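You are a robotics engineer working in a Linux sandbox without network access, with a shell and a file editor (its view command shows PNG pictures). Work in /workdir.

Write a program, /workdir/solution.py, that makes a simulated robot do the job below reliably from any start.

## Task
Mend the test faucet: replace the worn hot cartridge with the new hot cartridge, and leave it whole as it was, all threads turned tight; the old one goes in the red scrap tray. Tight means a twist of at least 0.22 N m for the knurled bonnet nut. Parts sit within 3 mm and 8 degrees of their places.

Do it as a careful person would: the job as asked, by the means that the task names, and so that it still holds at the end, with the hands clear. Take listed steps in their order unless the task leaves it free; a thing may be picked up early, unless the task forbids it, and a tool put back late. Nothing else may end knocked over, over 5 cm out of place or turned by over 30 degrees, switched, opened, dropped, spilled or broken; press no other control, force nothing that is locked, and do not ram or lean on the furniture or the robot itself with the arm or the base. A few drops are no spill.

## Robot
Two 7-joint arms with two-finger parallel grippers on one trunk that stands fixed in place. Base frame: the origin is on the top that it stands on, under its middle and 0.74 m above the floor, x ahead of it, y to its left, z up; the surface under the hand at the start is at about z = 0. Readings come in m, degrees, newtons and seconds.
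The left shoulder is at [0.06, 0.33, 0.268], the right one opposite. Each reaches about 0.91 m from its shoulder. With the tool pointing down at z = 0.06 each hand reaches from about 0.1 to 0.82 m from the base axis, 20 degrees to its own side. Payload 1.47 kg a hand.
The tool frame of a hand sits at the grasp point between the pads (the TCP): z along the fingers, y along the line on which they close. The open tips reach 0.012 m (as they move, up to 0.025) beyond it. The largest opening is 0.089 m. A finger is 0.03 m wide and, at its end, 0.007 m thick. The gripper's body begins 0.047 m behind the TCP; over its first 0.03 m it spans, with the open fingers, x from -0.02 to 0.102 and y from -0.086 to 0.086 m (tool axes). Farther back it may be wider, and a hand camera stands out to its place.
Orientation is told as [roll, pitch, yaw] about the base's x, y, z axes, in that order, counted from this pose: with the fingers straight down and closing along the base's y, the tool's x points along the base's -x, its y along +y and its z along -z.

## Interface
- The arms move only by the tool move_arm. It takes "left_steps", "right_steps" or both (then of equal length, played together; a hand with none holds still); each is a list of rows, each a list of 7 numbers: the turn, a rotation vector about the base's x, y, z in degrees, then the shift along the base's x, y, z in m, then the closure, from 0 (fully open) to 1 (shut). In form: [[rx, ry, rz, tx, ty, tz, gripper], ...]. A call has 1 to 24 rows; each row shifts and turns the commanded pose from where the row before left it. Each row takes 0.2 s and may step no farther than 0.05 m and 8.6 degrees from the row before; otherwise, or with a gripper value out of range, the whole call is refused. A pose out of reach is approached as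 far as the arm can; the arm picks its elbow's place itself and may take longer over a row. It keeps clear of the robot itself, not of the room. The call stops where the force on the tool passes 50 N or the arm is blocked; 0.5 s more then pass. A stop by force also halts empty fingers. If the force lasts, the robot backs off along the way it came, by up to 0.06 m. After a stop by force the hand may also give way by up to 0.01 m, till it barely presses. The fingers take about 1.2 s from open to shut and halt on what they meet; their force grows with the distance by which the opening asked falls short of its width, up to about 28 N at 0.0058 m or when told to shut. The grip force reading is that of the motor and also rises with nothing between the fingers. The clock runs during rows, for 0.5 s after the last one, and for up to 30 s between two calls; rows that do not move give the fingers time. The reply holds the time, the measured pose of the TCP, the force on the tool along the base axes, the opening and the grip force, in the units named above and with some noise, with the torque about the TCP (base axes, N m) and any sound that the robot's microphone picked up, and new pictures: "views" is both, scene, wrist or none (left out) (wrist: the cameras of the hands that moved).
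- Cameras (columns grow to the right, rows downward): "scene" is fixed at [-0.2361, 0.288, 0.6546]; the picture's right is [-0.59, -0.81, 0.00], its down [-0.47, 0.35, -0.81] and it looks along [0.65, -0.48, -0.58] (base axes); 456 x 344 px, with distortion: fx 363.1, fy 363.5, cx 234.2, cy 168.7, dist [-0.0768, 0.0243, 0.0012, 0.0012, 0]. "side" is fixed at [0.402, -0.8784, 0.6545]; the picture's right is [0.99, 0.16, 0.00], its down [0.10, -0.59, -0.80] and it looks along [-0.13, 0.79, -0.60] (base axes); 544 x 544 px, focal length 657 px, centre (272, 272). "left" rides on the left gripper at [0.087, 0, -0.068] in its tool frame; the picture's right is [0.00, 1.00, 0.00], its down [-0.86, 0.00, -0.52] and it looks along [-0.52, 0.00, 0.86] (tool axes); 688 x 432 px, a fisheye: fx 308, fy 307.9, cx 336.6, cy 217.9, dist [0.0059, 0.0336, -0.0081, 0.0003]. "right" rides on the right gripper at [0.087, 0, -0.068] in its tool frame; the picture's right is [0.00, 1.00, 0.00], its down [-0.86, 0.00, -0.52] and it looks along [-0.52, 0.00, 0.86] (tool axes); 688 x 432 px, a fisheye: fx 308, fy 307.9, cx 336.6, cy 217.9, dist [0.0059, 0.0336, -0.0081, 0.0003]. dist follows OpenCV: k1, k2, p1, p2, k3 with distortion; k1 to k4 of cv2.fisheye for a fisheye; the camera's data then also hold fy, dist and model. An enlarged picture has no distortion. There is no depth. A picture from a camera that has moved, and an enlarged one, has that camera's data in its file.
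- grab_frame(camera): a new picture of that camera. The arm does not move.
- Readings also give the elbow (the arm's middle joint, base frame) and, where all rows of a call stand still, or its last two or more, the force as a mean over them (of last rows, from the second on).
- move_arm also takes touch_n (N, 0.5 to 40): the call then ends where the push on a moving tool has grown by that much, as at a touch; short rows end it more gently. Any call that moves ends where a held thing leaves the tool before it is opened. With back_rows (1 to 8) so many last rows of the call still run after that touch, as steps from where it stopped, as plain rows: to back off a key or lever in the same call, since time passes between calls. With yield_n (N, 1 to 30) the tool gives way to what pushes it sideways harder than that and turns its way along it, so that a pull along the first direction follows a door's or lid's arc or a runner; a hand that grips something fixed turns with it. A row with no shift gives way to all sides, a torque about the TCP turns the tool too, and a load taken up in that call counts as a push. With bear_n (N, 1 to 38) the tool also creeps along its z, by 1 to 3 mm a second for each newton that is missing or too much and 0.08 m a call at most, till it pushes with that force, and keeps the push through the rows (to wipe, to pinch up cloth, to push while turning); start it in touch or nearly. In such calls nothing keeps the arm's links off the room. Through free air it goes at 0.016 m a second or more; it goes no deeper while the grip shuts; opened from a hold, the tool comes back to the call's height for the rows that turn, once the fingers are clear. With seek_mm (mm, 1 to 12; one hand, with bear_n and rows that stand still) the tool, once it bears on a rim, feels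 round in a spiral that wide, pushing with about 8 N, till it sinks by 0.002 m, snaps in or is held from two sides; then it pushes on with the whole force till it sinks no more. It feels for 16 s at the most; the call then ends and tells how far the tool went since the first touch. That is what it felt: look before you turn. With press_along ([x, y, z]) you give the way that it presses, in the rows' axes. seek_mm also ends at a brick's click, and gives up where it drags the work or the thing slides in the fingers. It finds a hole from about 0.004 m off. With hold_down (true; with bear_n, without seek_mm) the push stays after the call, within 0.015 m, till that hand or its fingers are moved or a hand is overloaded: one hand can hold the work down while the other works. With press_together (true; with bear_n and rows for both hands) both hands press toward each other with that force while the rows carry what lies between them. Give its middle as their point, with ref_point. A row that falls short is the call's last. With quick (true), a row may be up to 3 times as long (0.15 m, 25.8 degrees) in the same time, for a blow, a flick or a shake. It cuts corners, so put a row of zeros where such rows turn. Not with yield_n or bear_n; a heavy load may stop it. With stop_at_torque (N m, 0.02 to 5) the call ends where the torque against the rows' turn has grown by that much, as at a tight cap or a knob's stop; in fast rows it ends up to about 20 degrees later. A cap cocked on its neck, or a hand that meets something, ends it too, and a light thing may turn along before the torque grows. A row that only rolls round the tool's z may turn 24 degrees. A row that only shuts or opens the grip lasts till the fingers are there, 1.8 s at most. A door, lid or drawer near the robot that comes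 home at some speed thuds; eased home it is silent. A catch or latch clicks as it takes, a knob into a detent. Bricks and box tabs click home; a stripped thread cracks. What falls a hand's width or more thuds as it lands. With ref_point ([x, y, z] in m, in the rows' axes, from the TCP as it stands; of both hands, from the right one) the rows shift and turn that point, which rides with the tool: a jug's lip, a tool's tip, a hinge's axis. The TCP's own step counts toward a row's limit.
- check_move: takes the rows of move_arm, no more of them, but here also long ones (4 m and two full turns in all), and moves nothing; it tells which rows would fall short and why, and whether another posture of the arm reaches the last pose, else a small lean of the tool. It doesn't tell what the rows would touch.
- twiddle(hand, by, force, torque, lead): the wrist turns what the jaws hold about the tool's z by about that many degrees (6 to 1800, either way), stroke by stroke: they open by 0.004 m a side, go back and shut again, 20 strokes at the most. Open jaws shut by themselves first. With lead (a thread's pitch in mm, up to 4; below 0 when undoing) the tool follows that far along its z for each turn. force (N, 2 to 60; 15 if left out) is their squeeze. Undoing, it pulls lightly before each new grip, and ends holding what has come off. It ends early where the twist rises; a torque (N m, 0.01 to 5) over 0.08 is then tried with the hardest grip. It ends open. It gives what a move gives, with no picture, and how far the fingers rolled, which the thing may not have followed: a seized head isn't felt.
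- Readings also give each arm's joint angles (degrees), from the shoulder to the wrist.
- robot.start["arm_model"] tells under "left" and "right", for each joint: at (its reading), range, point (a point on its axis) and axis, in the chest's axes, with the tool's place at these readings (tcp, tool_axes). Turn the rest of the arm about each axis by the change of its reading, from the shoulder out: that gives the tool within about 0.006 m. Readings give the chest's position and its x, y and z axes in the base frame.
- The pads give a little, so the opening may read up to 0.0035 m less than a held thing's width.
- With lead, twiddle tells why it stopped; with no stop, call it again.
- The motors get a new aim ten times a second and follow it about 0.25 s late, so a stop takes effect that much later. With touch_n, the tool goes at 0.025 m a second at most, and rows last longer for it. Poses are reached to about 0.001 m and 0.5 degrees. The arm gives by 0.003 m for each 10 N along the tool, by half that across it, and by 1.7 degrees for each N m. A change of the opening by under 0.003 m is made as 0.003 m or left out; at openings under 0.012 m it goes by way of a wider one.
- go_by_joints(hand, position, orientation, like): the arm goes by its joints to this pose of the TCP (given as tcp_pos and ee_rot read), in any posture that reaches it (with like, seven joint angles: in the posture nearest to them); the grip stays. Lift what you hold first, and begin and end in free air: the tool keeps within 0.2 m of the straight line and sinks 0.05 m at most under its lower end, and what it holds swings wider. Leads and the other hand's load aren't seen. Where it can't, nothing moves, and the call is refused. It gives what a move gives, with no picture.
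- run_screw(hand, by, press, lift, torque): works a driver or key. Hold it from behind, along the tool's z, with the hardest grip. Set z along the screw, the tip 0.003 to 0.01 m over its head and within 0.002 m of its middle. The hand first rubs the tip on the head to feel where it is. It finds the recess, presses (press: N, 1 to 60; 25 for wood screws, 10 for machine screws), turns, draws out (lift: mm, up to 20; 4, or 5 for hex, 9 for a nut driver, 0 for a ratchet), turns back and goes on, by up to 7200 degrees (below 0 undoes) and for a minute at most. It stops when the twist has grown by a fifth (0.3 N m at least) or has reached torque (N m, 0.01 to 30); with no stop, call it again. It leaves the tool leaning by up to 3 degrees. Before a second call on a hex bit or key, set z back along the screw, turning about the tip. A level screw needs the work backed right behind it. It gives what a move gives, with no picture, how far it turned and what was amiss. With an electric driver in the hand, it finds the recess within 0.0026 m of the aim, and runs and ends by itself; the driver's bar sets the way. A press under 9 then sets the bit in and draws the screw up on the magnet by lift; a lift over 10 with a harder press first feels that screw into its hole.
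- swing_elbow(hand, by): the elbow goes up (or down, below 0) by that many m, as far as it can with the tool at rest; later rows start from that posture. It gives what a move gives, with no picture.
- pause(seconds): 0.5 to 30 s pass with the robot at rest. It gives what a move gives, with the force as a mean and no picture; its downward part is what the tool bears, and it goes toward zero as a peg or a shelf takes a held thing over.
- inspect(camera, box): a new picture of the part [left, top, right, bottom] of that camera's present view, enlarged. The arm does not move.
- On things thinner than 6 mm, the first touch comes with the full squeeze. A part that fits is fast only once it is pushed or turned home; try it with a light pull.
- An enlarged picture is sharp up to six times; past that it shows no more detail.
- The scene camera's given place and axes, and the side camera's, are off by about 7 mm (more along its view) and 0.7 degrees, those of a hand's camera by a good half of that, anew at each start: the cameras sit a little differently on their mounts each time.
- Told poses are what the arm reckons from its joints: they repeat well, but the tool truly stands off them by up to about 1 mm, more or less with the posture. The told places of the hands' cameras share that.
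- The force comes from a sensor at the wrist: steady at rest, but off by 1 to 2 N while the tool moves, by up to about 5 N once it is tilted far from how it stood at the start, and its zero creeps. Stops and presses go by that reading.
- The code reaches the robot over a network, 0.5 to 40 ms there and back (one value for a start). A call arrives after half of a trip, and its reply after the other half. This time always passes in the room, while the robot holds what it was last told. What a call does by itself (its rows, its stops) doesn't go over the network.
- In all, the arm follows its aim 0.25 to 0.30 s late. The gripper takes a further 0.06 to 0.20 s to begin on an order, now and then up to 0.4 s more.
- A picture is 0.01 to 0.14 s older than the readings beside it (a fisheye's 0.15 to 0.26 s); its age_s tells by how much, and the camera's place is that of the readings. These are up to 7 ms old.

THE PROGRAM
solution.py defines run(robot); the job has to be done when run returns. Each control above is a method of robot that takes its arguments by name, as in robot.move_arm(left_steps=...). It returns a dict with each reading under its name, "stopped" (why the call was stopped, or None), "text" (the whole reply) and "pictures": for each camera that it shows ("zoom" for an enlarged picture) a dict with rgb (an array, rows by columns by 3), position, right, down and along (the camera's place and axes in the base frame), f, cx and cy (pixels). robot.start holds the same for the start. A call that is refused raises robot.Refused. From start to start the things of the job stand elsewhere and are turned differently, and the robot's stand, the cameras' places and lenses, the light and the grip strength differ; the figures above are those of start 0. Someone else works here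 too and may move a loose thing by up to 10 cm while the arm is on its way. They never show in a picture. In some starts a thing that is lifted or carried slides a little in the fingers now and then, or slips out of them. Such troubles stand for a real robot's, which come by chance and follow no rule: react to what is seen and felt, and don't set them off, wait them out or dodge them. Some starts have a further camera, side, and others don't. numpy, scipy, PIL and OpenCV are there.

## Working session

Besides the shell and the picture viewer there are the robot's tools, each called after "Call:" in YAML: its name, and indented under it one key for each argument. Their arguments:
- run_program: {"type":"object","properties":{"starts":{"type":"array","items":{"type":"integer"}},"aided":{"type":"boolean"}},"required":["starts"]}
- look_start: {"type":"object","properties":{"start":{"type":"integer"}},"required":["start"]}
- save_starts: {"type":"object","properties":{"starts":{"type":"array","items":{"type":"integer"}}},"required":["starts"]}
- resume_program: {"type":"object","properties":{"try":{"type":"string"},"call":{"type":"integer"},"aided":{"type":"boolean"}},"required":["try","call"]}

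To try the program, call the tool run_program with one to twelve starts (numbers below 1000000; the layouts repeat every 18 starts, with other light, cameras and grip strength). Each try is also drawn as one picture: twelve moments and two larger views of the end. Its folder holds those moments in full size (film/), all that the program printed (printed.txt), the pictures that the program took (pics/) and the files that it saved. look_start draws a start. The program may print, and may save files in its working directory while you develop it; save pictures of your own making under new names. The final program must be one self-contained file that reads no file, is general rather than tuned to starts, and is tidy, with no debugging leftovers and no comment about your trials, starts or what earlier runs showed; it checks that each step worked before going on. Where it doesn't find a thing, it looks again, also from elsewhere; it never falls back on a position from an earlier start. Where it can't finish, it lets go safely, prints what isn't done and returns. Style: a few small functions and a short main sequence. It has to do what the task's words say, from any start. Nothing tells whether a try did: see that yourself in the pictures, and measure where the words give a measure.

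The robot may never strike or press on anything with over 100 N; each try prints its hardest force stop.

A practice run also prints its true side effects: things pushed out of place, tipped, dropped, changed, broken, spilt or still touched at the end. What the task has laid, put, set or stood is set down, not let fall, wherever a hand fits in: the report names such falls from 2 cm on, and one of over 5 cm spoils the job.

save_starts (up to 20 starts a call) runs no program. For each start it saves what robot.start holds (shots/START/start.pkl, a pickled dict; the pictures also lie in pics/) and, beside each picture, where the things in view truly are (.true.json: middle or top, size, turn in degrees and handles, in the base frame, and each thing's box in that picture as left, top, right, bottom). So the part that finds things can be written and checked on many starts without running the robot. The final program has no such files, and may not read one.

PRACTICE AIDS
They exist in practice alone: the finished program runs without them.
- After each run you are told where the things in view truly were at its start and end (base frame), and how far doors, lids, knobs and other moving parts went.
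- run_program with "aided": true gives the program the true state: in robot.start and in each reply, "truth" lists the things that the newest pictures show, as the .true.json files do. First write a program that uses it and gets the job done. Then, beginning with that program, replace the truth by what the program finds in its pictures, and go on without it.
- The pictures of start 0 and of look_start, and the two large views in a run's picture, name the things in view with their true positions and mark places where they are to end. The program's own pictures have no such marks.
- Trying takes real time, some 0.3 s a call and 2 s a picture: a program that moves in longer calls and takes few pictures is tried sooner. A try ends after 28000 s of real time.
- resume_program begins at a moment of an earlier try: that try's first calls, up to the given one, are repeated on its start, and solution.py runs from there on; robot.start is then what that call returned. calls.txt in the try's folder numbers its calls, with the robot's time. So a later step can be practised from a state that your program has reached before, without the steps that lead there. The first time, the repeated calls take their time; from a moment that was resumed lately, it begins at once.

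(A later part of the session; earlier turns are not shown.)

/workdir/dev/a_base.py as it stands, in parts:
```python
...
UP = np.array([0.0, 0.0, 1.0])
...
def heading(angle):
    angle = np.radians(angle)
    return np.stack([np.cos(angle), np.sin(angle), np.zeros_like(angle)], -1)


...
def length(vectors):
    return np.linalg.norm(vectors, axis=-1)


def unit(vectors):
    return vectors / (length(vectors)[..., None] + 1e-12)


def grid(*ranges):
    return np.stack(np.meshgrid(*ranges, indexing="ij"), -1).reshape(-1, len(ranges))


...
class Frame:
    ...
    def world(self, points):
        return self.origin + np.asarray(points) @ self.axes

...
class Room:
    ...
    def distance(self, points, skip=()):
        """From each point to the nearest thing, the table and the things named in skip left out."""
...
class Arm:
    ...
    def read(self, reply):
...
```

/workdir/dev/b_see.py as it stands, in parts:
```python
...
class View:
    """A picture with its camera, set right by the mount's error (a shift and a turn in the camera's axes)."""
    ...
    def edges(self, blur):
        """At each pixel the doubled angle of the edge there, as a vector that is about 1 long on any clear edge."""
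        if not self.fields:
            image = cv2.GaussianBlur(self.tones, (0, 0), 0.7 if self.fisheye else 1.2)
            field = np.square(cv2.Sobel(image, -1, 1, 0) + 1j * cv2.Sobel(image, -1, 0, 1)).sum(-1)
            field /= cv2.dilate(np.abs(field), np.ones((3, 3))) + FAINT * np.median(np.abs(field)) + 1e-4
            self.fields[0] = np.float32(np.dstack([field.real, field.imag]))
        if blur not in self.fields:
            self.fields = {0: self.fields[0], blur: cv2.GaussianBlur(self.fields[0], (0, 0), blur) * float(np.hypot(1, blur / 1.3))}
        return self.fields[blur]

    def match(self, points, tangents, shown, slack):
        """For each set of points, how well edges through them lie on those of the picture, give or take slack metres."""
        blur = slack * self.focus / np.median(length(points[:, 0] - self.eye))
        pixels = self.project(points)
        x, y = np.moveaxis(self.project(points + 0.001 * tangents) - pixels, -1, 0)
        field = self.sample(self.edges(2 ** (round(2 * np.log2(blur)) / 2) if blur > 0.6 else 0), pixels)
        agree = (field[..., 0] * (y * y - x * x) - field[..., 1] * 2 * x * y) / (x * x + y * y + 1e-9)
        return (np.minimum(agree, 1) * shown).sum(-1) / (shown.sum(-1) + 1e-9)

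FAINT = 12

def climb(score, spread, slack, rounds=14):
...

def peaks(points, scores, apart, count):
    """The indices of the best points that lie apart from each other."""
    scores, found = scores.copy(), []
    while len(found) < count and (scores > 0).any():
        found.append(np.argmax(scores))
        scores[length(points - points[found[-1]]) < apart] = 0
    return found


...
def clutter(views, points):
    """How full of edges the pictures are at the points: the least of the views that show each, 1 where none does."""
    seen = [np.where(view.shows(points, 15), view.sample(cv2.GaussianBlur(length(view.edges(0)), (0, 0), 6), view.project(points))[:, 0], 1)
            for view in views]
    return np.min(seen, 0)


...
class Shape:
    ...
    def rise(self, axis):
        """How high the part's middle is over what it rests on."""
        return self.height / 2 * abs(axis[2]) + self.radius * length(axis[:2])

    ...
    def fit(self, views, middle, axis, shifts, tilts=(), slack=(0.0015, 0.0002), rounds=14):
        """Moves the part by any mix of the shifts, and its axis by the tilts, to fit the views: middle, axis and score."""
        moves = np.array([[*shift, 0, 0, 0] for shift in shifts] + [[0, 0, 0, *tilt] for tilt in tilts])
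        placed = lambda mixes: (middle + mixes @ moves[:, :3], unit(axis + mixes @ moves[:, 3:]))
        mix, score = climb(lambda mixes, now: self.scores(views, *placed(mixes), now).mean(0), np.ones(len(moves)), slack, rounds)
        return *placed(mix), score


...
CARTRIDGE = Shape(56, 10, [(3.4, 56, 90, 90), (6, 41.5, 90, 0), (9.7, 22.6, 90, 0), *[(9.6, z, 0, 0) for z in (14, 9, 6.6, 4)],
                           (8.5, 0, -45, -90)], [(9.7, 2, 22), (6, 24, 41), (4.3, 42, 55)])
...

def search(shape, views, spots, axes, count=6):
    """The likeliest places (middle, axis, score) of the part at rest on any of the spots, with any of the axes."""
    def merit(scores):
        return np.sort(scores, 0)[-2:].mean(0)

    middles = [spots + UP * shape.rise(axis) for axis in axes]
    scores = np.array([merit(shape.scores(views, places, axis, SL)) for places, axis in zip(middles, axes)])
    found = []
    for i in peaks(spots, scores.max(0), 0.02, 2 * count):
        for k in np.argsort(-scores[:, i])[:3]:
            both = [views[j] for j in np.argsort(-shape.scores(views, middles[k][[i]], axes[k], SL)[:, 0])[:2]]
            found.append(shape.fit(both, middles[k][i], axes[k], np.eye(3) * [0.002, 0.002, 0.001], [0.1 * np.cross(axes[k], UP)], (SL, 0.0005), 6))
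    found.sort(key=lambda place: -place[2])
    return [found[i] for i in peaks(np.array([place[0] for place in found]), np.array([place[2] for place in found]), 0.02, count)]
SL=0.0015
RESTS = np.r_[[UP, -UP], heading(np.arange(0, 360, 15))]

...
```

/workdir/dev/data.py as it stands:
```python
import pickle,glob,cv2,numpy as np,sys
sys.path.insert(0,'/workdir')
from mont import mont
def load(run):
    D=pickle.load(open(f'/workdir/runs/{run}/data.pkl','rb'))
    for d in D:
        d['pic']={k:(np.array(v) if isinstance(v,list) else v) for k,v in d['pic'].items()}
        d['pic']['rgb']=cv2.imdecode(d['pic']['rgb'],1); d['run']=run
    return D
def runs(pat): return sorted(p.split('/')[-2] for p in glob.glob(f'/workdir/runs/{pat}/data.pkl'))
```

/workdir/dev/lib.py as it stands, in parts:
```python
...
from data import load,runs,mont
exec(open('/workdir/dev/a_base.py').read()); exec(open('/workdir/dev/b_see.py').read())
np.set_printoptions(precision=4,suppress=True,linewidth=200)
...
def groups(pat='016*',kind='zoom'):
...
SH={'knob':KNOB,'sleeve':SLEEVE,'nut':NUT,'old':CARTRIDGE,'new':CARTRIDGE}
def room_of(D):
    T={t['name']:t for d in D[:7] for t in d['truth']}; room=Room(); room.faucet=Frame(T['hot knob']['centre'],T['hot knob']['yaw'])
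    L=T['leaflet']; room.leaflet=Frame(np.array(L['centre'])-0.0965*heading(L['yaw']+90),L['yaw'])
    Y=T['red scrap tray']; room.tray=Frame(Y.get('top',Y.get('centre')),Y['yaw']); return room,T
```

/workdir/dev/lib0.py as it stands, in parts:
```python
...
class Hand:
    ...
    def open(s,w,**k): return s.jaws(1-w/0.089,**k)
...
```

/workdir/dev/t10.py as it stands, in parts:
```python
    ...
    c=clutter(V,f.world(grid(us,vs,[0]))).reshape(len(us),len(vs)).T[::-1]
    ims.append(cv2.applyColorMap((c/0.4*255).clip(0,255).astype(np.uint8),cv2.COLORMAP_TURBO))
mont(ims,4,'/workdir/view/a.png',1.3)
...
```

```bash
cd /workdir/dev && python - <<'EOF'
s=open('b_see.py').read()
i=s.index('def search(shape'); j=s.index('SL=0.0015')
s=s[:i]+'''def search(shape, view, spots, axes):
    """The place (middle, axis, score) that fits the view best, of the part at rest on any of the spots with any of the axes."""
    middles = np.concatenate([spots + UP * shape.rise(axis) for axis in axes])
    axes = np.repeat(axes, len(spots), 0)
    scores = shape.scores([view], middles, axes, SL)[0]
    starts = peaks(np.c_[middles, 0.02 * axes], scores, 0.008, 8)
    fits = [shape.fit([view], middles[i], axes[i], 0.0015 * np.eye(3)[:2], [0.1 * np.cross(axes[i], UP)], (SL, 0.0005), 6) for i in starts]
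    return max(fits, key=lambda fit: fit[2])
'''+s[j:]
open('b_see.py','w').write(s)
EOF
cat > t14.py <<'EOF'
from lib import *
rg=np.random.default_rng(1)
G=groups('016*')
tot=collections.defaultdict(list)
for g in G:
    c=np.array(g['t']['centre']); out=[]
    for name in ('knob','sleeve','nut','new'):
        sh=SH[name]; right=sh is SH[g['name']]
        for k in range(2 if right else 1):
            if k>=len(g['views']): continue
            V=[g['views'][k],g['views'][(k+1)%len(g['views'])]]
            t0=time.time()
            sp=c*[1,1,0]+np.r_[rg.uniform(-0.008,0.008,2),0]+grid(*[np.arange(-0.021,0.022,0.003)]*2,[0])
            m,a,s=search(sh,V[0],sp,RESTS)
            x=unit(np.cross(a,[0.3,0.5,0.8]))
            m2,a2,s2=sh.fit(V,m,a,0.0015*np.eye(3),0.06*np.array([x,np.cross(a,x)]),(0.001,0.0003))
            tot[name,right].append((s,s2))
            if right: out.append('%s err %.1f tilt %.0f s %.2f -> err %.1f tilt %.0f s %.2f (%.1fs)'%(name,length(m-c)*1000,np.degrees(np.arccos(a[2])),s,length(m2-c)*1000,np.degrees(np.arccos(a2[2])),s2,time.time()-t0))
    print(g['run'],g['name'],g['t']['tilt'],out)
    for v in g['views']: v.fields={}
for k,v in tot.items(): print(k,np.min(v,0),np.median(v,0),np.max(v,0))
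EOF
time python t14.py
```

```text
016_start36 knob 0 ['knob err 0.6 tilt 0 s 0.70 -> err 0.8 tilt 1 s 0.68 (1.0s)', 'knob err 0.6 tilt 0 s 0.74 -> err 0.4 tilt 1 s 0.61 (0.7s)']
016_start36 knob 90 ['knob err 1.3 tilt 90 s 0.68 -> err 1.4 tilt 90 s 0.75 (0.8s)', 'knob err 1.6 tilt 90 s 0.89 -> err 1.2 tilt 90 s 0.81 (0.7s)']
016_start36 knob 180 ['knob err 20.4 tilt 90 s 0.55 -> err 22.2 tilt 87 s 0.30 (1.0s)', 'knob err 1.8 tilt 180 s 0.54 -> err 1.8 tilt 178 s 0.50 (0.7s)']
016_start36 sleeve 0 ['sleeve err 1.1 tilt 0 s 0.65 -> err 1.0 tilt 0 s 0.64 (1.3s)', 'sleeve err 1.2 tilt 0 s 0.74 -> err 1.1 tilt 0 s 0.65 (1.0s)']
016_start36 sleeve 90 ['sleeve err 1.1 tilt 90 s 0.59 -> err 1.0 tilt 90 s 0.57 (1.0s)', 'sleeve err 0.9 tilt 90 s 0.58 -> err 1.3 tilt 89 s 0.51 (1.1s)']
016_start36 sleeve 180 ['sleeve err 1.0 tilt 180 s 0.72 -> err 0.8 tilt 180 s 0.56 (1.1s)', 'sleeve err 1.1 tilt 180 s 0.69 -> err 0.8 tilt 180 s 0.56 (1.1s)']
016_start36 nut 0 ['nut err 1.0 tilt 0 s 0.88 -> err 0.8 tilt 0 s 0.83 (0.8s)', 'nut err 1.2 tilt 0 s 0.94 -> err 0.6 tilt 1 s 0.73 (0.7s)']
016_start36 nut 90 ['nut err 2.5 tilt 90 s 0.70 -> err 1.4 tilt 86 s 0.63 (0.7s)', 'nut err 1.8 tilt 90 s 0.63 -> err 1.5 tilt 87 s 0.56 (0.7s)']
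016_start36 nut 180 ['nut err 0.7 tilt 180 s 0.84 -> err 1.1 tilt 179 s 0.78 (0.9s)', 'nut err 0.6 tilt 180 s 0.90 -> err 1.1 tilt 179 s 0.78 (0.7s)']
016_start36 old 0 ['new err 1.4 tilt 0 s 0.74 -> err 1.3 tilt 1 s 0.64 (0.8s)', 'new err 1.3 tilt 0 s 0.69 -> err 1.4 tilt 1 s 0.61 (0.9s)']
016_start36 old 90 ['new err 1.3 tilt 90 s 0.68 -> err 1.1 tilt 90 s 0.60 (0.9s)', 'new err 29.1 tilt 0 s 0.47 -> err 22.4 tilt 25 s 0.35 (0.9s)']
016_start36 new 0 ['new err 2.3 tilt 0 s 0.59 -> err 2.4 tilt 1 s 0.61 (0.8s)']
016_start36 new 90 ['new err 0.9 tilt 90 s 0.73 -> err 1.1 tilt 90 s 0.71 (0.8s)', 'new err 29.5 tilt 0 s 0.43 -> err 25.8 tilt 13 s 0.33 (0.9s)']
016_start38 knob 0 ['knob err 2.0 tilt 0 s 0.82 -> err 1.4 tilt 1 s 0.83 (0.8s)', 'knob err 1.6 tilt 0 s 0.84 -> err 1.3 tilt 0 s 0.83 (0.7s)']
016_start38 knob 180 ['knob err 1.1 tilt 180 s 0.62 -> err 2.1 tilt 176 s 0.51 (0.8s)', 'knob err 10.9 tilt 90 s 0.51 -> err 8.1 tilt 91 s 0.27 (0.7s)']
016_start38 knob 180 ['knob err 1.4 tilt 180 s 0.57 -> err 2.0 tilt 177 s 0.60 (0.8s)', 'knob err 1.7 tilt 180 s 0.83 -> err 2.0 tilt 177 s 0.60 (0.7s)']
016_start38 sleeve 0 ['sleeve err 1.5 tilt 0 s 0.77 -> err 1.5 tilt 0 s 0.73 (1.2s)', 'sleeve err 1.6 tilt 0 s 0.79 -> err 1.4 tilt 0 s 0.76 (1.1s)']
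016_start38 sleeve 90 ['sleeve err 2.0 tilt 90 s 0.76 -> err 1.8 tilt 90 s 0.64 (1.1s)', 'sleeve err 4.2 tilt 90 s 0.38 -> err 3.6 tilt 86 s 0.28 (1.2s)']
016_start38 sleeve 180 ['sleeve err 1.7 tilt 180 s 0.83 -> err 1.4 tilt 180 s 0.67 (1.2s)', 'sleeve err 1.7 tilt 180 s 0.77 -> err 1.4 tilt 180 s 0.67 (1.1s)']
016_start38 nut 0 ['nut err 0.8 tilt 0 s 0.99 -> err 2.0 tilt 1 s 0.94 (0.7s)', 'nut err 1.6 tilt 0 s 1.00 -> err 1.5 tilt 0 s 0.95 (0.9s)']
016_start38 nut 90 ['nut err 2.5 tilt 90 s 0.79 -> err 2.8 tilt 87 s 0.57 (0.7s)', 'nut err 1.8 tilt 90 s 0.69 -> err 1.2 tilt 94 s 0.64 (0.7s)']
016_start38 nut 180 ['nut err 0.9 tilt 180 s 0.96 -> err 0.8 tilt 179 s 0.84 (0.7s)', 'nut err 0.9 tilt 180 s 0.97 -> err 0.8 tilt 179 s 0.84 (0.8s)']
016_start38 old 0 ['new err 1.1 tilt 0 s 0.77 -> err 2.1 tilt 1 s 0.73 (0.9s)', 'new err 1.7 tilt 0 s 0.73 -> err 1.5 tilt 1 s 0.73 (0.8s)']
016_start38 old 90 ['new err 1.4 tilt 90 s 0.76 -> err 1.4 tilt 89 s 0.74 (0.8s)', 'new err 30.7 tilt 180 s 0.49 -> err 30.7 tilt 164 s 0.28 (1.0s)']
016_start38 new 0 ['new err 1.9 tilt 0 s 0.69 -> err 1.9 tilt 2 s 0.71 (0.7s)']
016_start38 new 90 ['new err 1.3 tilt 90 s 0.81 -> err 1.6 tilt 90 s 0.75 (0.8s)', 'new err 1.9 tilt 90 s 0.77 -> err 1.3 tilt 92 s 0.64 (0.9s)']
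016_start41 knob 0 ['knob err 1.3 tilt 0 s 0.69 -> err 1.1 tilt 0 s 0.75 (0.9s)', 'knob err 1.3 tilt 0 s 0.83 -> err 1.3 tilt 0 s 0.81 (0.7s)']
016_start41 knob 90 ['knob err 0.9 tilt 90 s 0.73 -> err 0.8 tilt 90 s 0.73 (0.8s)', 'knob err 0.9 tilt 90 s 0.81 -> err 0.6 tilt 90 s 0.74 (0.7s)']
016_start41 knob 180 ['knob err 0.9 tilt 180 s 0.59 -> err 0.9 tilt 178 s 0.56 (1.0s)', 'knob err 0.6 tilt 180 s 0.55 -> err 0.8 tilt 179 s 0.56 (0.7s)']
016_start41 sleeve 0 ['sleeve err 1.5 tilt 0 s 0.77 -> err 1.3 tilt 0 s 0.71 (1.3s)', 'sleeve err 1.7 tilt 0 s 0.77 -> err 1.5 tilt 0 s 0.72 (1.2s)']
016_start41 sleeve 90 ['sleeve err 1.2 tilt 90 s 0.72 -> err 1.1 tilt 90 s 0.62 (1.1s)', 'sleeve err 3.2 tilt 90 s 0.34 -> err 4.5 tilt 94 s 0.22 (1.2s)']
016_start41 sleeve 180 ['sleeve err 0.8 tilt 180 s 0.77 -> err 0.5 tilt 180 s 0.59 (1.3s)', 'sleeve err 0.6 tilt 180 s 0.75 -> err 0.5 tilt 180 s 0.59 (1.1s)']
016_start47 knob 0 ['knob err 2.0 tilt 0 s 0.76 -> err 1.8 tilt 1 s 0.73 (0.8s)', 'knob err 2.2 tilt 0 s 0.74 -> err 2.2 tilt 1 s 0.68 (0.7s)']
016_start47 knob 180 ['knob err 1.9 tilt 180 s 0.49 -> err 2.7 tilt 176 s 0.42 (0.9s)', 'knob err 2.1 tilt 180 s 0.51 -> err 2.3 tilt 177 s 0.47 (0.7s)']
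016_start47 sleeve 0 ['sleeve err 2.3 tilt 0 s 0.68 -> err 1.9 tilt 0 s 0.62 (1.1s)', 'sleeve err 1.7 tilt 0 s 0.69 -> err 1.8 tilt 0 s 0.61 (1.1s)']
016_start47 sleeve 90 ['sleeve err 2.1 tilt 90 s 0.62 -> err 2.2 tilt 90 s 0.56 (1.1s)', 'sleeve err 2.4 tilt 90 s 0.61 -> err 2.2 tilt 90 s 0.51 (1.2s)']
016_start47 sleeve 180 ['sleeve err 1.5 tilt 180 s 0.67 -> err 1.8 tilt 180 s 0.45 (1.1s)', 'sleeve err 2.1 tilt 180 s 0.63 -> err 1.8 tilt 180 s 0.45 (1.0s)']
016_start47 nut 0 ['nut err 1.9 tilt 0 s 0.90 -> err 2.1 tilt 0 s 0.85 (0.8s)', 'nut err 2.4 tilt 0 s 0.92 -> err 2.5 tilt 0 s 0.83 (0.8s)']
016_start47 nut 90 ['nut err 3.2 tilt 90 s 0.64 -> err 2.5 tilt 87 s 0.60 (0.8s)', 'nut err 0.9 tilt 90 s 0.62 -> err 1.2 tilt 92 s 0.53 (0.7s)']
016_start47 nut 180 ['nut err 1.6 tilt 180 s 0.86 -> err 1.7 tilt 180 s 0.72 (0.8s)', 'nut err 1.4 tilt 180 s 0.86 -> err 1.7 tilt 180 s 0.72 (0.7s)']
016_start47 old 0 ['new err 1.3 tilt 0 s 0.73 -> err 1.3 tilt 1 s 0.64 (0.8s)', 'new err 1.6 tilt 0 s 0.69 -> err 1.3 tilt 1 s 0.60 (0.8s)']
016_start47 old 90 ['new err 1.6 tilt 90 s 0.71 -> err 1.6 tilt 90 s 0.66 (0.8s)', 'new err 1.5 tilt 90 s 0.66 -> err 1.6 tilt 90 s 0.60 (0.9s)']
016_start47 new 0 ['new err 2.4 tilt 0 s 0.68 -> err 2.1 tilt 1 s 0.69 (0.7s)']
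016_start47 new 90 ['new err 1.6 tilt 90 s 0.72 -> err 1.8 tilt 90 s 0.73 (0.7s)', 'new err 1.9 tilt 90 s 0.71 -> err 1.8 tilt 91 s 0.66 (0.7s)']
('knob', True) [0.4939 0.2698] [0.6903 0.6455] [0.8948 0.8276]
('sleeve', False) [0.2283 0.0885] [0.3058 0.2171] [0.5057 0.372 ]
('nut', False) [0.2575 0.1705] [0.4548 0.2799] [0.5714 0.4773]
('new', False) [0.1694 0.0693] [0.3332 0.1984] [0.4533 0.3452]
('knob', False) [0.4571 0.2389] [0.5821 0.3509] [0.7919 0.5304]
('sleeve', True) [0.3446 0.2215] [0.7034 0.6005] [0.8274 0.7555]
('nut', True) [0.6194 0.5312] [0.8724 0.7586] [0.9973 0.9521]
('new', True) [0.4292 0.2808] [0.7065 0.6436] [0.8078 0.7521]
real	3m17.561s
user	3m1.933s
sys	0m6.370s
```

```bash
cd /workdir/dev && python - <<'EOF'
s=open('b_see.py').read()
i=s.index('def search(shape'); j=s.index('SL=0.0015')
s=s[:i]+'''def search(shape, views, spots, axes):
    """The place (middle, axis, score) that fits the views best, of the part at rest on any of the spots with any of the axes."""
    middles = [spots + UP * shape.rise(axis) for axis in axes]
    scores = np.concatenate([shape.scores(views, places, axis, SL).mean(0) for places, axis in zip(middles, axes)])
    middles, axes = np.concatenate(middles), np.repeat(axes, len(spots), 0)
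    fits = [shape.fit(views, middles[i], axes[i], 0.0015 * np.eye(3), 0.1 * square_to(axes[i]), (SL, 0.0004), 8)
            for i in peaks(np.c_[middles, 0.02 * axes], scores, 0.008, 10)]
    return max(fits, key=lambda fit: fit[2])
'''+s[j:]
s=s.replace("/ (shown.sum(-1) + 1e-9)","/ np.maximum(shown.sum(-1), LEAST * np.shape(shown)[-1])").replace("FAINT = 12","FAINT = 12\nLEAST = 0.45")
s=s.replace("def peaks(",'''def square_to(axis):
    """Two unit vectors square to the axis and to each other."""
    return np.linalg.svd([axis])[2][1:]


def peaks(''')
s=s.replace("heading(np.arange(0, 360, 15))]","heading(np.arange(0, 360, 10))]")
open('b_see.py','w').write(s)
EOF
cat > t14.py <<'EOF'
from lib import *
import lib
rg=np.random.default_rng(1)
G=groups('016*')
tot=collections.defaultdict(list)
for g in G:
    c=np.array(g['t']['centre']); out=[]
    if len(g['views'])<2: continue
    for name in ('knob','sleeve','nut','new'):
        sh=SH[name]; right=sh is SH[g['name']]
        if not right and rg.random()<0.6: continue
        for k in range(3 if right and g['t']['tilt']>10 else 1):
            if k>=len(g['views'])-1: continue
            V=[g['views'][k],g['views'][(k+1)%len(g['views'])]]
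            t0=time.time()
            sp=c*[1,1,0]+np.r_[rg.uniform(-0.008,0.008,2),0]+grid(*[np.arange(-0.021,0.022,0.003)]*2,[0])
            m,a,s=search(sh,V,sp,RESTS)
            tot[name,right].append(s)
            if right: out.append('err %.1f tilt %.0f s %.2f (%.1fs)'%(length(m-c)*1000,np.degrees(np.arccos(a[2])),s,time.time()-t0))
    if g['t']['tilt']>10: print(g['run'],g['name'],g['t']['tilt'],out)
    for v in g['views']: v.fields={}
for k,v in tot.items(): print(k,np.min(v,0),np.median(v,0),np.max(v,0))
EOF
time python t14.py
```

```text
016_start36 knob 90 ['err 1.4 tilt 90 s 0.76 (1.6s)', 'err 1.2 tilt 90 s 0.84 (1.5s)', 'err 1.3 tilt 91 s 0.71 (1.6s)']
016_start36 knob 180 ['err 1.2 tilt 178 s 0.45 (1.5s)']
016_start36 sleeve 90 ['err 1.0 tilt 90 s 0.57 (2.0s)', 'err 1.3 tilt 89 s 0.51 (2.0s)', 'err 1.4 tilt 90 s 0.50 (2.2s)']
016_start36 sleeve 180 ['err 0.8 tilt 180 s 0.62 (2.3s)']
016_start36 nut 90 ['err 0.8 tilt 93 s 0.62 (1.6s)', 'err 1.2 tilt 87 s 0.57 (1.6s)', 'err 1.2 tilt 91 s 0.58 (1.5s)']
016_start36 nut 180 ['err 1.2 tilt 179 s 0.82 (1.6s)']
016_start36 old 90 ['err 1.2 tilt 90 s 0.62 (1.8s)', 'err 19.8 tilt 21 s 0.37 (1.9s)']
016_start36 new 90 ['err 1.1 tilt 91 s 0.72 (1.8s)', 'err 1.1 tilt 90 s 0.67 (1.9s)']
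016_start38 knob 180 ['err 12.9 tilt 102 s 0.58 (1.5s)', 'err 1.3 tilt 178 s 0.58 (1.6s)', 'err 1.0 tilt 179 s 0.63 (1.5s)']
016_start38 knob 180 ['err 1.9 tilt 176 s 0.53 (1.7s)']
016_start38 sleeve 90 ['err 1.8 tilt 90 s 0.69 (2.4s)', 'err 10.1 tilt 77 s 0.41 (2.4s)', 'err 1.3 tilt 90 s 0.65 (2.4s)']
016_start38 sleeve 180 ['err 1.4 tilt 180 s 0.73 (2.4s)']
016_start38 nut 90 ['err 2.0 tilt 87 s 0.68 (1.5s)', 'err 0.8 tilt 93 s 0.67 (1.5s)', 'err 1.6 tilt 85 s 0.65 (1.5s)']
016_start38 nut 180 ['err 0.9 tilt 179 s 0.92 (1.5s)']
016_start38 old 90 ['err 25.9 tilt 14 s 0.45 (1.9s)', 'err 1.6 tilt 90 s 0.66 (1.7s)']
016_start38 new 90 ['err 1.6 tilt 90 s 0.79 (1.7s)', 'err 1.4 tilt 91 s 0.67 (1.8s)']
016_start41 knob 90 ['err 0.9 tilt 90 s 0.73 (1.6s)', 'err 0.6 tilt 93 s 0.62 (1.5s)', 'err 0.8 tilt 93 s 0.68 (1.4s)']
016_start41 knob 180 ['err 20.5 tilt 99 s 0.56 (1.7s)']
016_start41 sleeve 90 ['err 1.0 tilt 90 s 0.62 (2.0s)', 'err 8.5 tilt 10 s 0.31 (2.3s)', 'err 1.1 tilt 90 s 0.61 (2.2s)']
016_start41 sleeve 180 ['err 0.5 tilt 180 s 0.67 (2.3s)']
016_start47 knob 180 ['err 10.7 tilt 102 s 0.46 (1.6s)', 'err 1.5 tilt 177 s 0.47 (1.6s)', 'err 1.7 tilt 179 s 0.52 (1.8s)']
016_start47 sleeve 90 ['err 2.2 tilt 90 s 0.58 (2.4s)', 'err 2.2 tilt 90 s 0.51 (2.3s)', 'err 1.7 tilt 90 s 0.50 (2.4s)']
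016_start47 sleeve 180 ['err 1.9 tilt 180 s 0.53 (2.4s)']
016_start47 nut 90 ['err 2.6 tilt 88 s 0.59 (1.5s)', 'err 2.4 tilt 88 s 0.56 (1.6s)', 'err 2.2 tilt 90 s 0.59 (1.5s)']
016_start47 nut 180 ['err 1.7 tilt 180 s 0.80 (1.5s)']
016_start47 old 90 ['err 1.6 tilt 90 s 0.68 (2.1s)', 'err 1.6 tilt 90 s 0.61 (1.9s)']
016_start47 new 90 ['err 1.8 tilt 90 s 0.74 (1.8s)', 'err 1.8 tilt 91 s 0.66 (1.7s)']
('knob', True) 0.4495046029683032 0.6326013629114625 0.8396488249360174
('nut', False) 0.2622588436777999 0.37810573975245154 0.494553796450297
('new', False) 0.21774145085760888 0.3346382097857395 0.5041906843794153
('sleeve', False) 0.15731205182572428 0.3059708614171897 0.48352119352645784
('sleeve', True) 0.31496810851441737 0.6132331924571006 0.7672677295096886
('knob', False) 0.3527030424638228 0.4253895066997724 0.5533281326293945
('nut', True) 0.5646743734677633 0.6727194984753926 0.941561568351019
('new', True) 0.37369555896315754 0.6719925344132097 0.7850545431131253
real	3m41.549s
user	3m38.105s
sys	0m1.395s
```

```bash
cd /workdir/dev && python - <<'EOF'
s=open('b_see.py').read()
s=s.replace("""            field /= cv2.dilate(np.abs(field), np.ones((3, 3))) + FAINT * np.median(np.abs(field)) + 1e-4
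""","""            size = np.sqrt(np.abs(field)) + 1e-3
            ridge = cv2.morphologyEx(size, cv2.MORPH_TOPHAT, np.ones((HAT, HAT)))
            field *= (ridge / size) ** 2 / (cv2.dilate(size, np.ones((3, 3))) ** 2 + FAINT * np.median(size) ** 2)
""").replace("FAINT = 12","FAINT = 12\nHAT = 9").replace("np.minimum(agree, 1)","np.clip(agree, LOW, 1)").replace("HAT = 9","HAT = 9\nLOW = -1")
open('b_see.py','w').write(s)
EOF
cat > t15.py <<'EOF'
from lib import *
import lib
rg=np.random.default_rng(1)
G=[g for g in groups('016*') if g['t']['tilt']>10 and g['name']!='nut']
cases=[]
for g in G:
    c=np.array(g['t']['centre'])
    for k in range(len(g['views'])-1):
        if g['name']=='sleeve' and g['t']['tilt']>170: continue
        cases.append((g,[g['views'][k],g['views'][k+1]],c*[1,1,0]+np.r_[rg.uniform(-0.008,0.008,2),0]))
for arg in sys.argv[1:]:
    exec(arg,vars(lib)); bad=[]; S=[]
    for g,V,c0 in cases:
        m,a,s=search(SH[g['name']],V,c0+grid(*[np.arange(-0.015,0.016,0.003)]*2,[0]),RESTS)
        if length(m-g['t']['centre'])>0.004 or abs(np.degrees(np.arccos(a[2]))-g['t']['tilt'])>10: bad.append((g['name'],g['t']['tilt'],round(s,2)))
        else: S.append(s)
        for v in V: v.fields={}
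    print(arg,len(cases),'bad',bad,'scores',np.percentile(S,[0,10,50]),flush=True)
EOF
(python t15.py "HAT=9;LOW=-1" "HAT=9;LOW=0" "HAT=9;LOW=-1;FAINT=5" > o1.txt &  python t15.py "HAT=301;LOW=-1" "HAT=13;LOW=-1" "HAT=9;LOW=-1;LEAST=0.6" > o2.txt; wait); cat o1.txt o2.txt
```

```text
HAT=9;LOW=-1 39 bad [] scores [0.3488 0.4019 0.479 ]
HAT=9;LOW=0 39 bad [] scores [0.3488 0.4053 0.4898]
HAT=9;LOW=-1;FAINT=5 39 bad [] scores [0.3703 0.4255 0.4868]
HAT=301;LOW=-1 39 bad [('new', 90, np.float64(0.42)), ('knob', 180, np.float64(0.59)), ('sleeve', 90, np.float64(0.4)), ('knob', 180, np.float64(0.56)), ('sleeve', 90, np.float64(0.32)), ('knob', 180, np.float64(0.47))] scores [0.4445 0.4964 0.6187]
HAT=13;LOW=-1 39 bad [] scores [0.3777 0.4442 0.5299]
HAT=9;LOW=-1;LEAST=0.6 39 bad [] scores [0.2616 0.32   0.4561]
```

```bash
cd /workdir/dev && python - <<'EOF'
s=open('b_see.py').read()
s=s.replace("np.ones((HAT, HAT))","np.ones((13, 13))").replace("FAINT * np.median","8 * np.median").replace("np.clip(agree, LOW, 1)","np.clip(agree, -1, 1)").replace("LEAST * np.shape","0.45 * np.shape")
s=s.replace("FAINT = 12\nHAT = 9\nLOW = -1\nLEAST = 0.45\n","")
s=s.replace("SL=0.0015\n","").replace("axis, SL)","axis, 0.0015)").replace("(SL, 0.0004)","(0.0015, 0.0004)")
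open('b_see.py','w').write(s)
EOF
grep -n "FAINT\|HAT\|LOW\|LEAST\|SL" b_see.py; sed -i 's/c\/0.4\*255/c\/0.25*255/' t10.py; python t10.py | grep -v "^cal" ; cat > t11.py <<'EOF'
from lib import *
C=pickle.load(open('cal.pkl','rb'))
for r in runs('014*')+runs('016*'):
    D=load(r); room,T=room_of(D); V=[View(d['pic'],C[r]) for d in D[:4]]
    t0=time.time()
    sp=room.faucet.world(grid(np.arange(-0.35,0.55,0.002),np.arange(-0.35,0.35,0.002),[0]))
    sp=sp[room.distance(sp+UP*0.01)>0.005]; cl=clutter(V,sp+UP*0.005); c=np.array(T['hot cartridge']['centre'])*[1,1,0]
    print(r,'clutter med %.3f at cart %.3f'%(np.median(cl),cl[length(sp-c).argmin()]),end=' ')
    sp=sp[cl>0.06]
    s=np.sort(CARTRIDGE.scores(V,sp+UP*0.028,UP,0.001),0)[-2:].mean(0)
    print(len(sp),'%.1fs'%(time.time()-t0),[(int(length(sp[i]-c)*1000),round(float(s[i]),2)) for i in peaks(sp,s,0.03,5)])
EOF
python t11.py
```

```text
48:            ridge = cv2.morphologyEx(size, cv2.MORPH_TOPHAT, np.ones((13, 13)))
180:SLEEVE = Shape(35, 24, [(7.4, 35, 90, 90), (21.1, 35, 90, 20), (23.1, 29, 20, 0), (23.1, 4.7, 0, 0), (25, 2.7, 45, 0),
014_start18 [-1.7  0.3] [-1.6  0.2] 0.30 leaf [-1.  1.] 0 tray (array([-5.,  3.]), 0) t 1.9 1.1 0.1
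014_start19 [-0.1 -0.1] [-0.1 -0.1] -0.32 leaf [-0.  1.] -1 tray (array([-4., -3.]), 0) t 1.8 1.1 0.1
014_start20 [ 0.9 -0.4] [ 0.8 -0.4] -0.09 leaf [2. 1.] 0 tray (array([-4.,  0.]), 0) t 1.7 1.0 0.1
014_start21 [ 0.5 -0.5] [ 0.5 -0.5] -0.07 leaf [-1. -0.] -1 tray (array([-3.,  1.]), 0) t 1.6 1.0 0.1
014_start22 [1.  1.5] [1.  1.4] -0.35 leaf [-2.  2.] 0 tray (array([-4.,  1.]), 0) t 1.6 1.0 0.1
014_start23 [-0.4  0.7] [-0.4  0.7] -0.41 leaf [-3. -4.] -2 tray (array([-5., -2.]), 0) t 1.7 1.0 0.1
014_start24 [ 1.  -0.7] [ 1.  -0.7] -0.47 leaf [1. 2.] -1 tray (array([-2., -2.]), 0) t 1.7 0.9 0.1
014_start25 [0.1 0.7] [0.2 0.6] 0.22 leaf [-3.  3.] -1 tray (array([-5.,  2.]), 0) t 1.6 0.9 0.1
014_start26 [ 0.4 -0.6] [ 0.4 -0.6] 0.02 leaf [ 0. -3.] 0 tray (array([-2.,  1.]), 0) t 1.5 0.9 0.1
014_start27 [-1.2  0.7] [-1.2  0.6] -0.27 leaf [0. 4.] -1 tray (array([-2., -2.]), 0) t 1.5 0.9 0.1
014_start30 [ 1.3 -0.8] [ 1.3 -0.9] -0.02 leaf [-3.  2.] -1 tray (array([-0.,  0.]), 0) t 1.6 0.9 0.1
014_start31 [ 0.2 -0.8] [ 0.2 -0.7] 0.06 leaf [-4.  2.] -2 tray (array([-2., -1.]), 0) t 1.5 0.9 0.1
016_start36 [-1.1 -0.4] [-1.1 -0.4] -0.30 leaf [2. 0.] 0 tray (array([-2., -2.]), 0) t 1.5 0.9 0.1
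016_start38 [-1.4  1.4] [-1.3  1.4] 0.36 leaf [-5. -1.] 0 tray (array([-3., -1.]), 0) t 1.5 1.0 0.1
016_start41 [-0.1 -0.6] [-0.2 -0.7] -0.31 leaf [-2. -3.] -2 tray (array([-5., -1.]), 0) t 1.7 1.0 0.1
016_start47 [-1.8  1.1] [-1.8  1. ] 0.51 leaf [-0.  3.] 2 tray (array([-2.,  1.]), 0) t 1.7 1.1 0.1
014_start18 clutter med 0.023 at cart 0.256 25003 2.6s [(3, 0.28), (313, 0.19), (77, 0.18), (273, 0.13), (189, 0.11)]
014_start19 clutter med 0.026 at cart 0.277 26684 2.8s [(2, 0.26), (363, 0.15), (199, 0.14), (252, 0.13), (339, 0.12)]
014_start20 clutter med 0.034 at cart 0.278 31151 3.5s [(2, 0.32), (140, 0.26), (223, 0.12), (192, 0.11), (132, 0.11)]
014_start21 clutter med 0.028 at cart 0.270 32935 3.7s [(1, 0.31), (143, 0.19), (272, 0.17), (51, 0.12), (77, 0.11)]
014_start22 clutter med 0.034 at cart 0.257 33912 3.6s [(354, 0.27), (15, 0.19), (305, 0.18), (309, 0.16), (304, 0.16)]
014_start23 clutter med 0.036 at cart 0.224 37194 3.7s [(4, 0.21), (268, 0.18), (192, 0.14), (336, 0.12), (178, 0.12)]
014_start24 clutter med 0.028 at cart 0.261 31261 3.1s [(1, 0.24), (115, 0.19), (296, 0.14), (246, 0.13), (288, 0.13)]
014_start25 clutter med 0.027 at cart 0.258 32525 3.1s [(266, 0.19), (0, 0.18), (127, 0.14), (172, 0.12), (120, 0.12)]
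014_start26 clutter med 0.024 at cart 0.246 27536 2.7s [(0, 0.2), (368, 0.14), (270, 0.13), (146, 0.13), (322, 0.12)]
014_start27 clutter med 0.032 at cart 0.281 30493 2.7s [(0, 0.34), (97, 0.25), (76, 0.12), (153, 0.11), (431, 0.11)]
014_start30 clutter med 0.023 at cart 0.285 31556 3.0s [(0, 0.19), (450, 0.15), (106, 0.13), (407, 0.13), (71, 0.12)]
014_start31 clutter med 0.025 at cart 0.264 29598 2.6s [(1, 0.23), (130, 0.18), (166, 0.16), (304, 0.14), (347, 0.13)]
016_start36 clutter med 0.030 at cart 0.244 29627 3.0s [(1, 0.25), (75, 0.18), (319, 0.14), (284, 0.13), (270, 0.13)]
016_start38 clutter med 0.032 at cart 0.273 32886 2.8s [(3, 0.3), (146, 0.25), (263, 0.16), (39, 0.14), (119, 0.13)]
016_start41 clutter med 0.027 at cart 0.258 26848 2.5s [(266, 0.19), (2, 0.18), (198, 0.12), (259, 0.12), (263, 0.11)]
016_start47 clutter med 0.041 at cart 0.213 34151 3.2s [(78, 0.23), (5, 0.19), (355, 0.12), (460, 0.12), (513, 0.11)]
```

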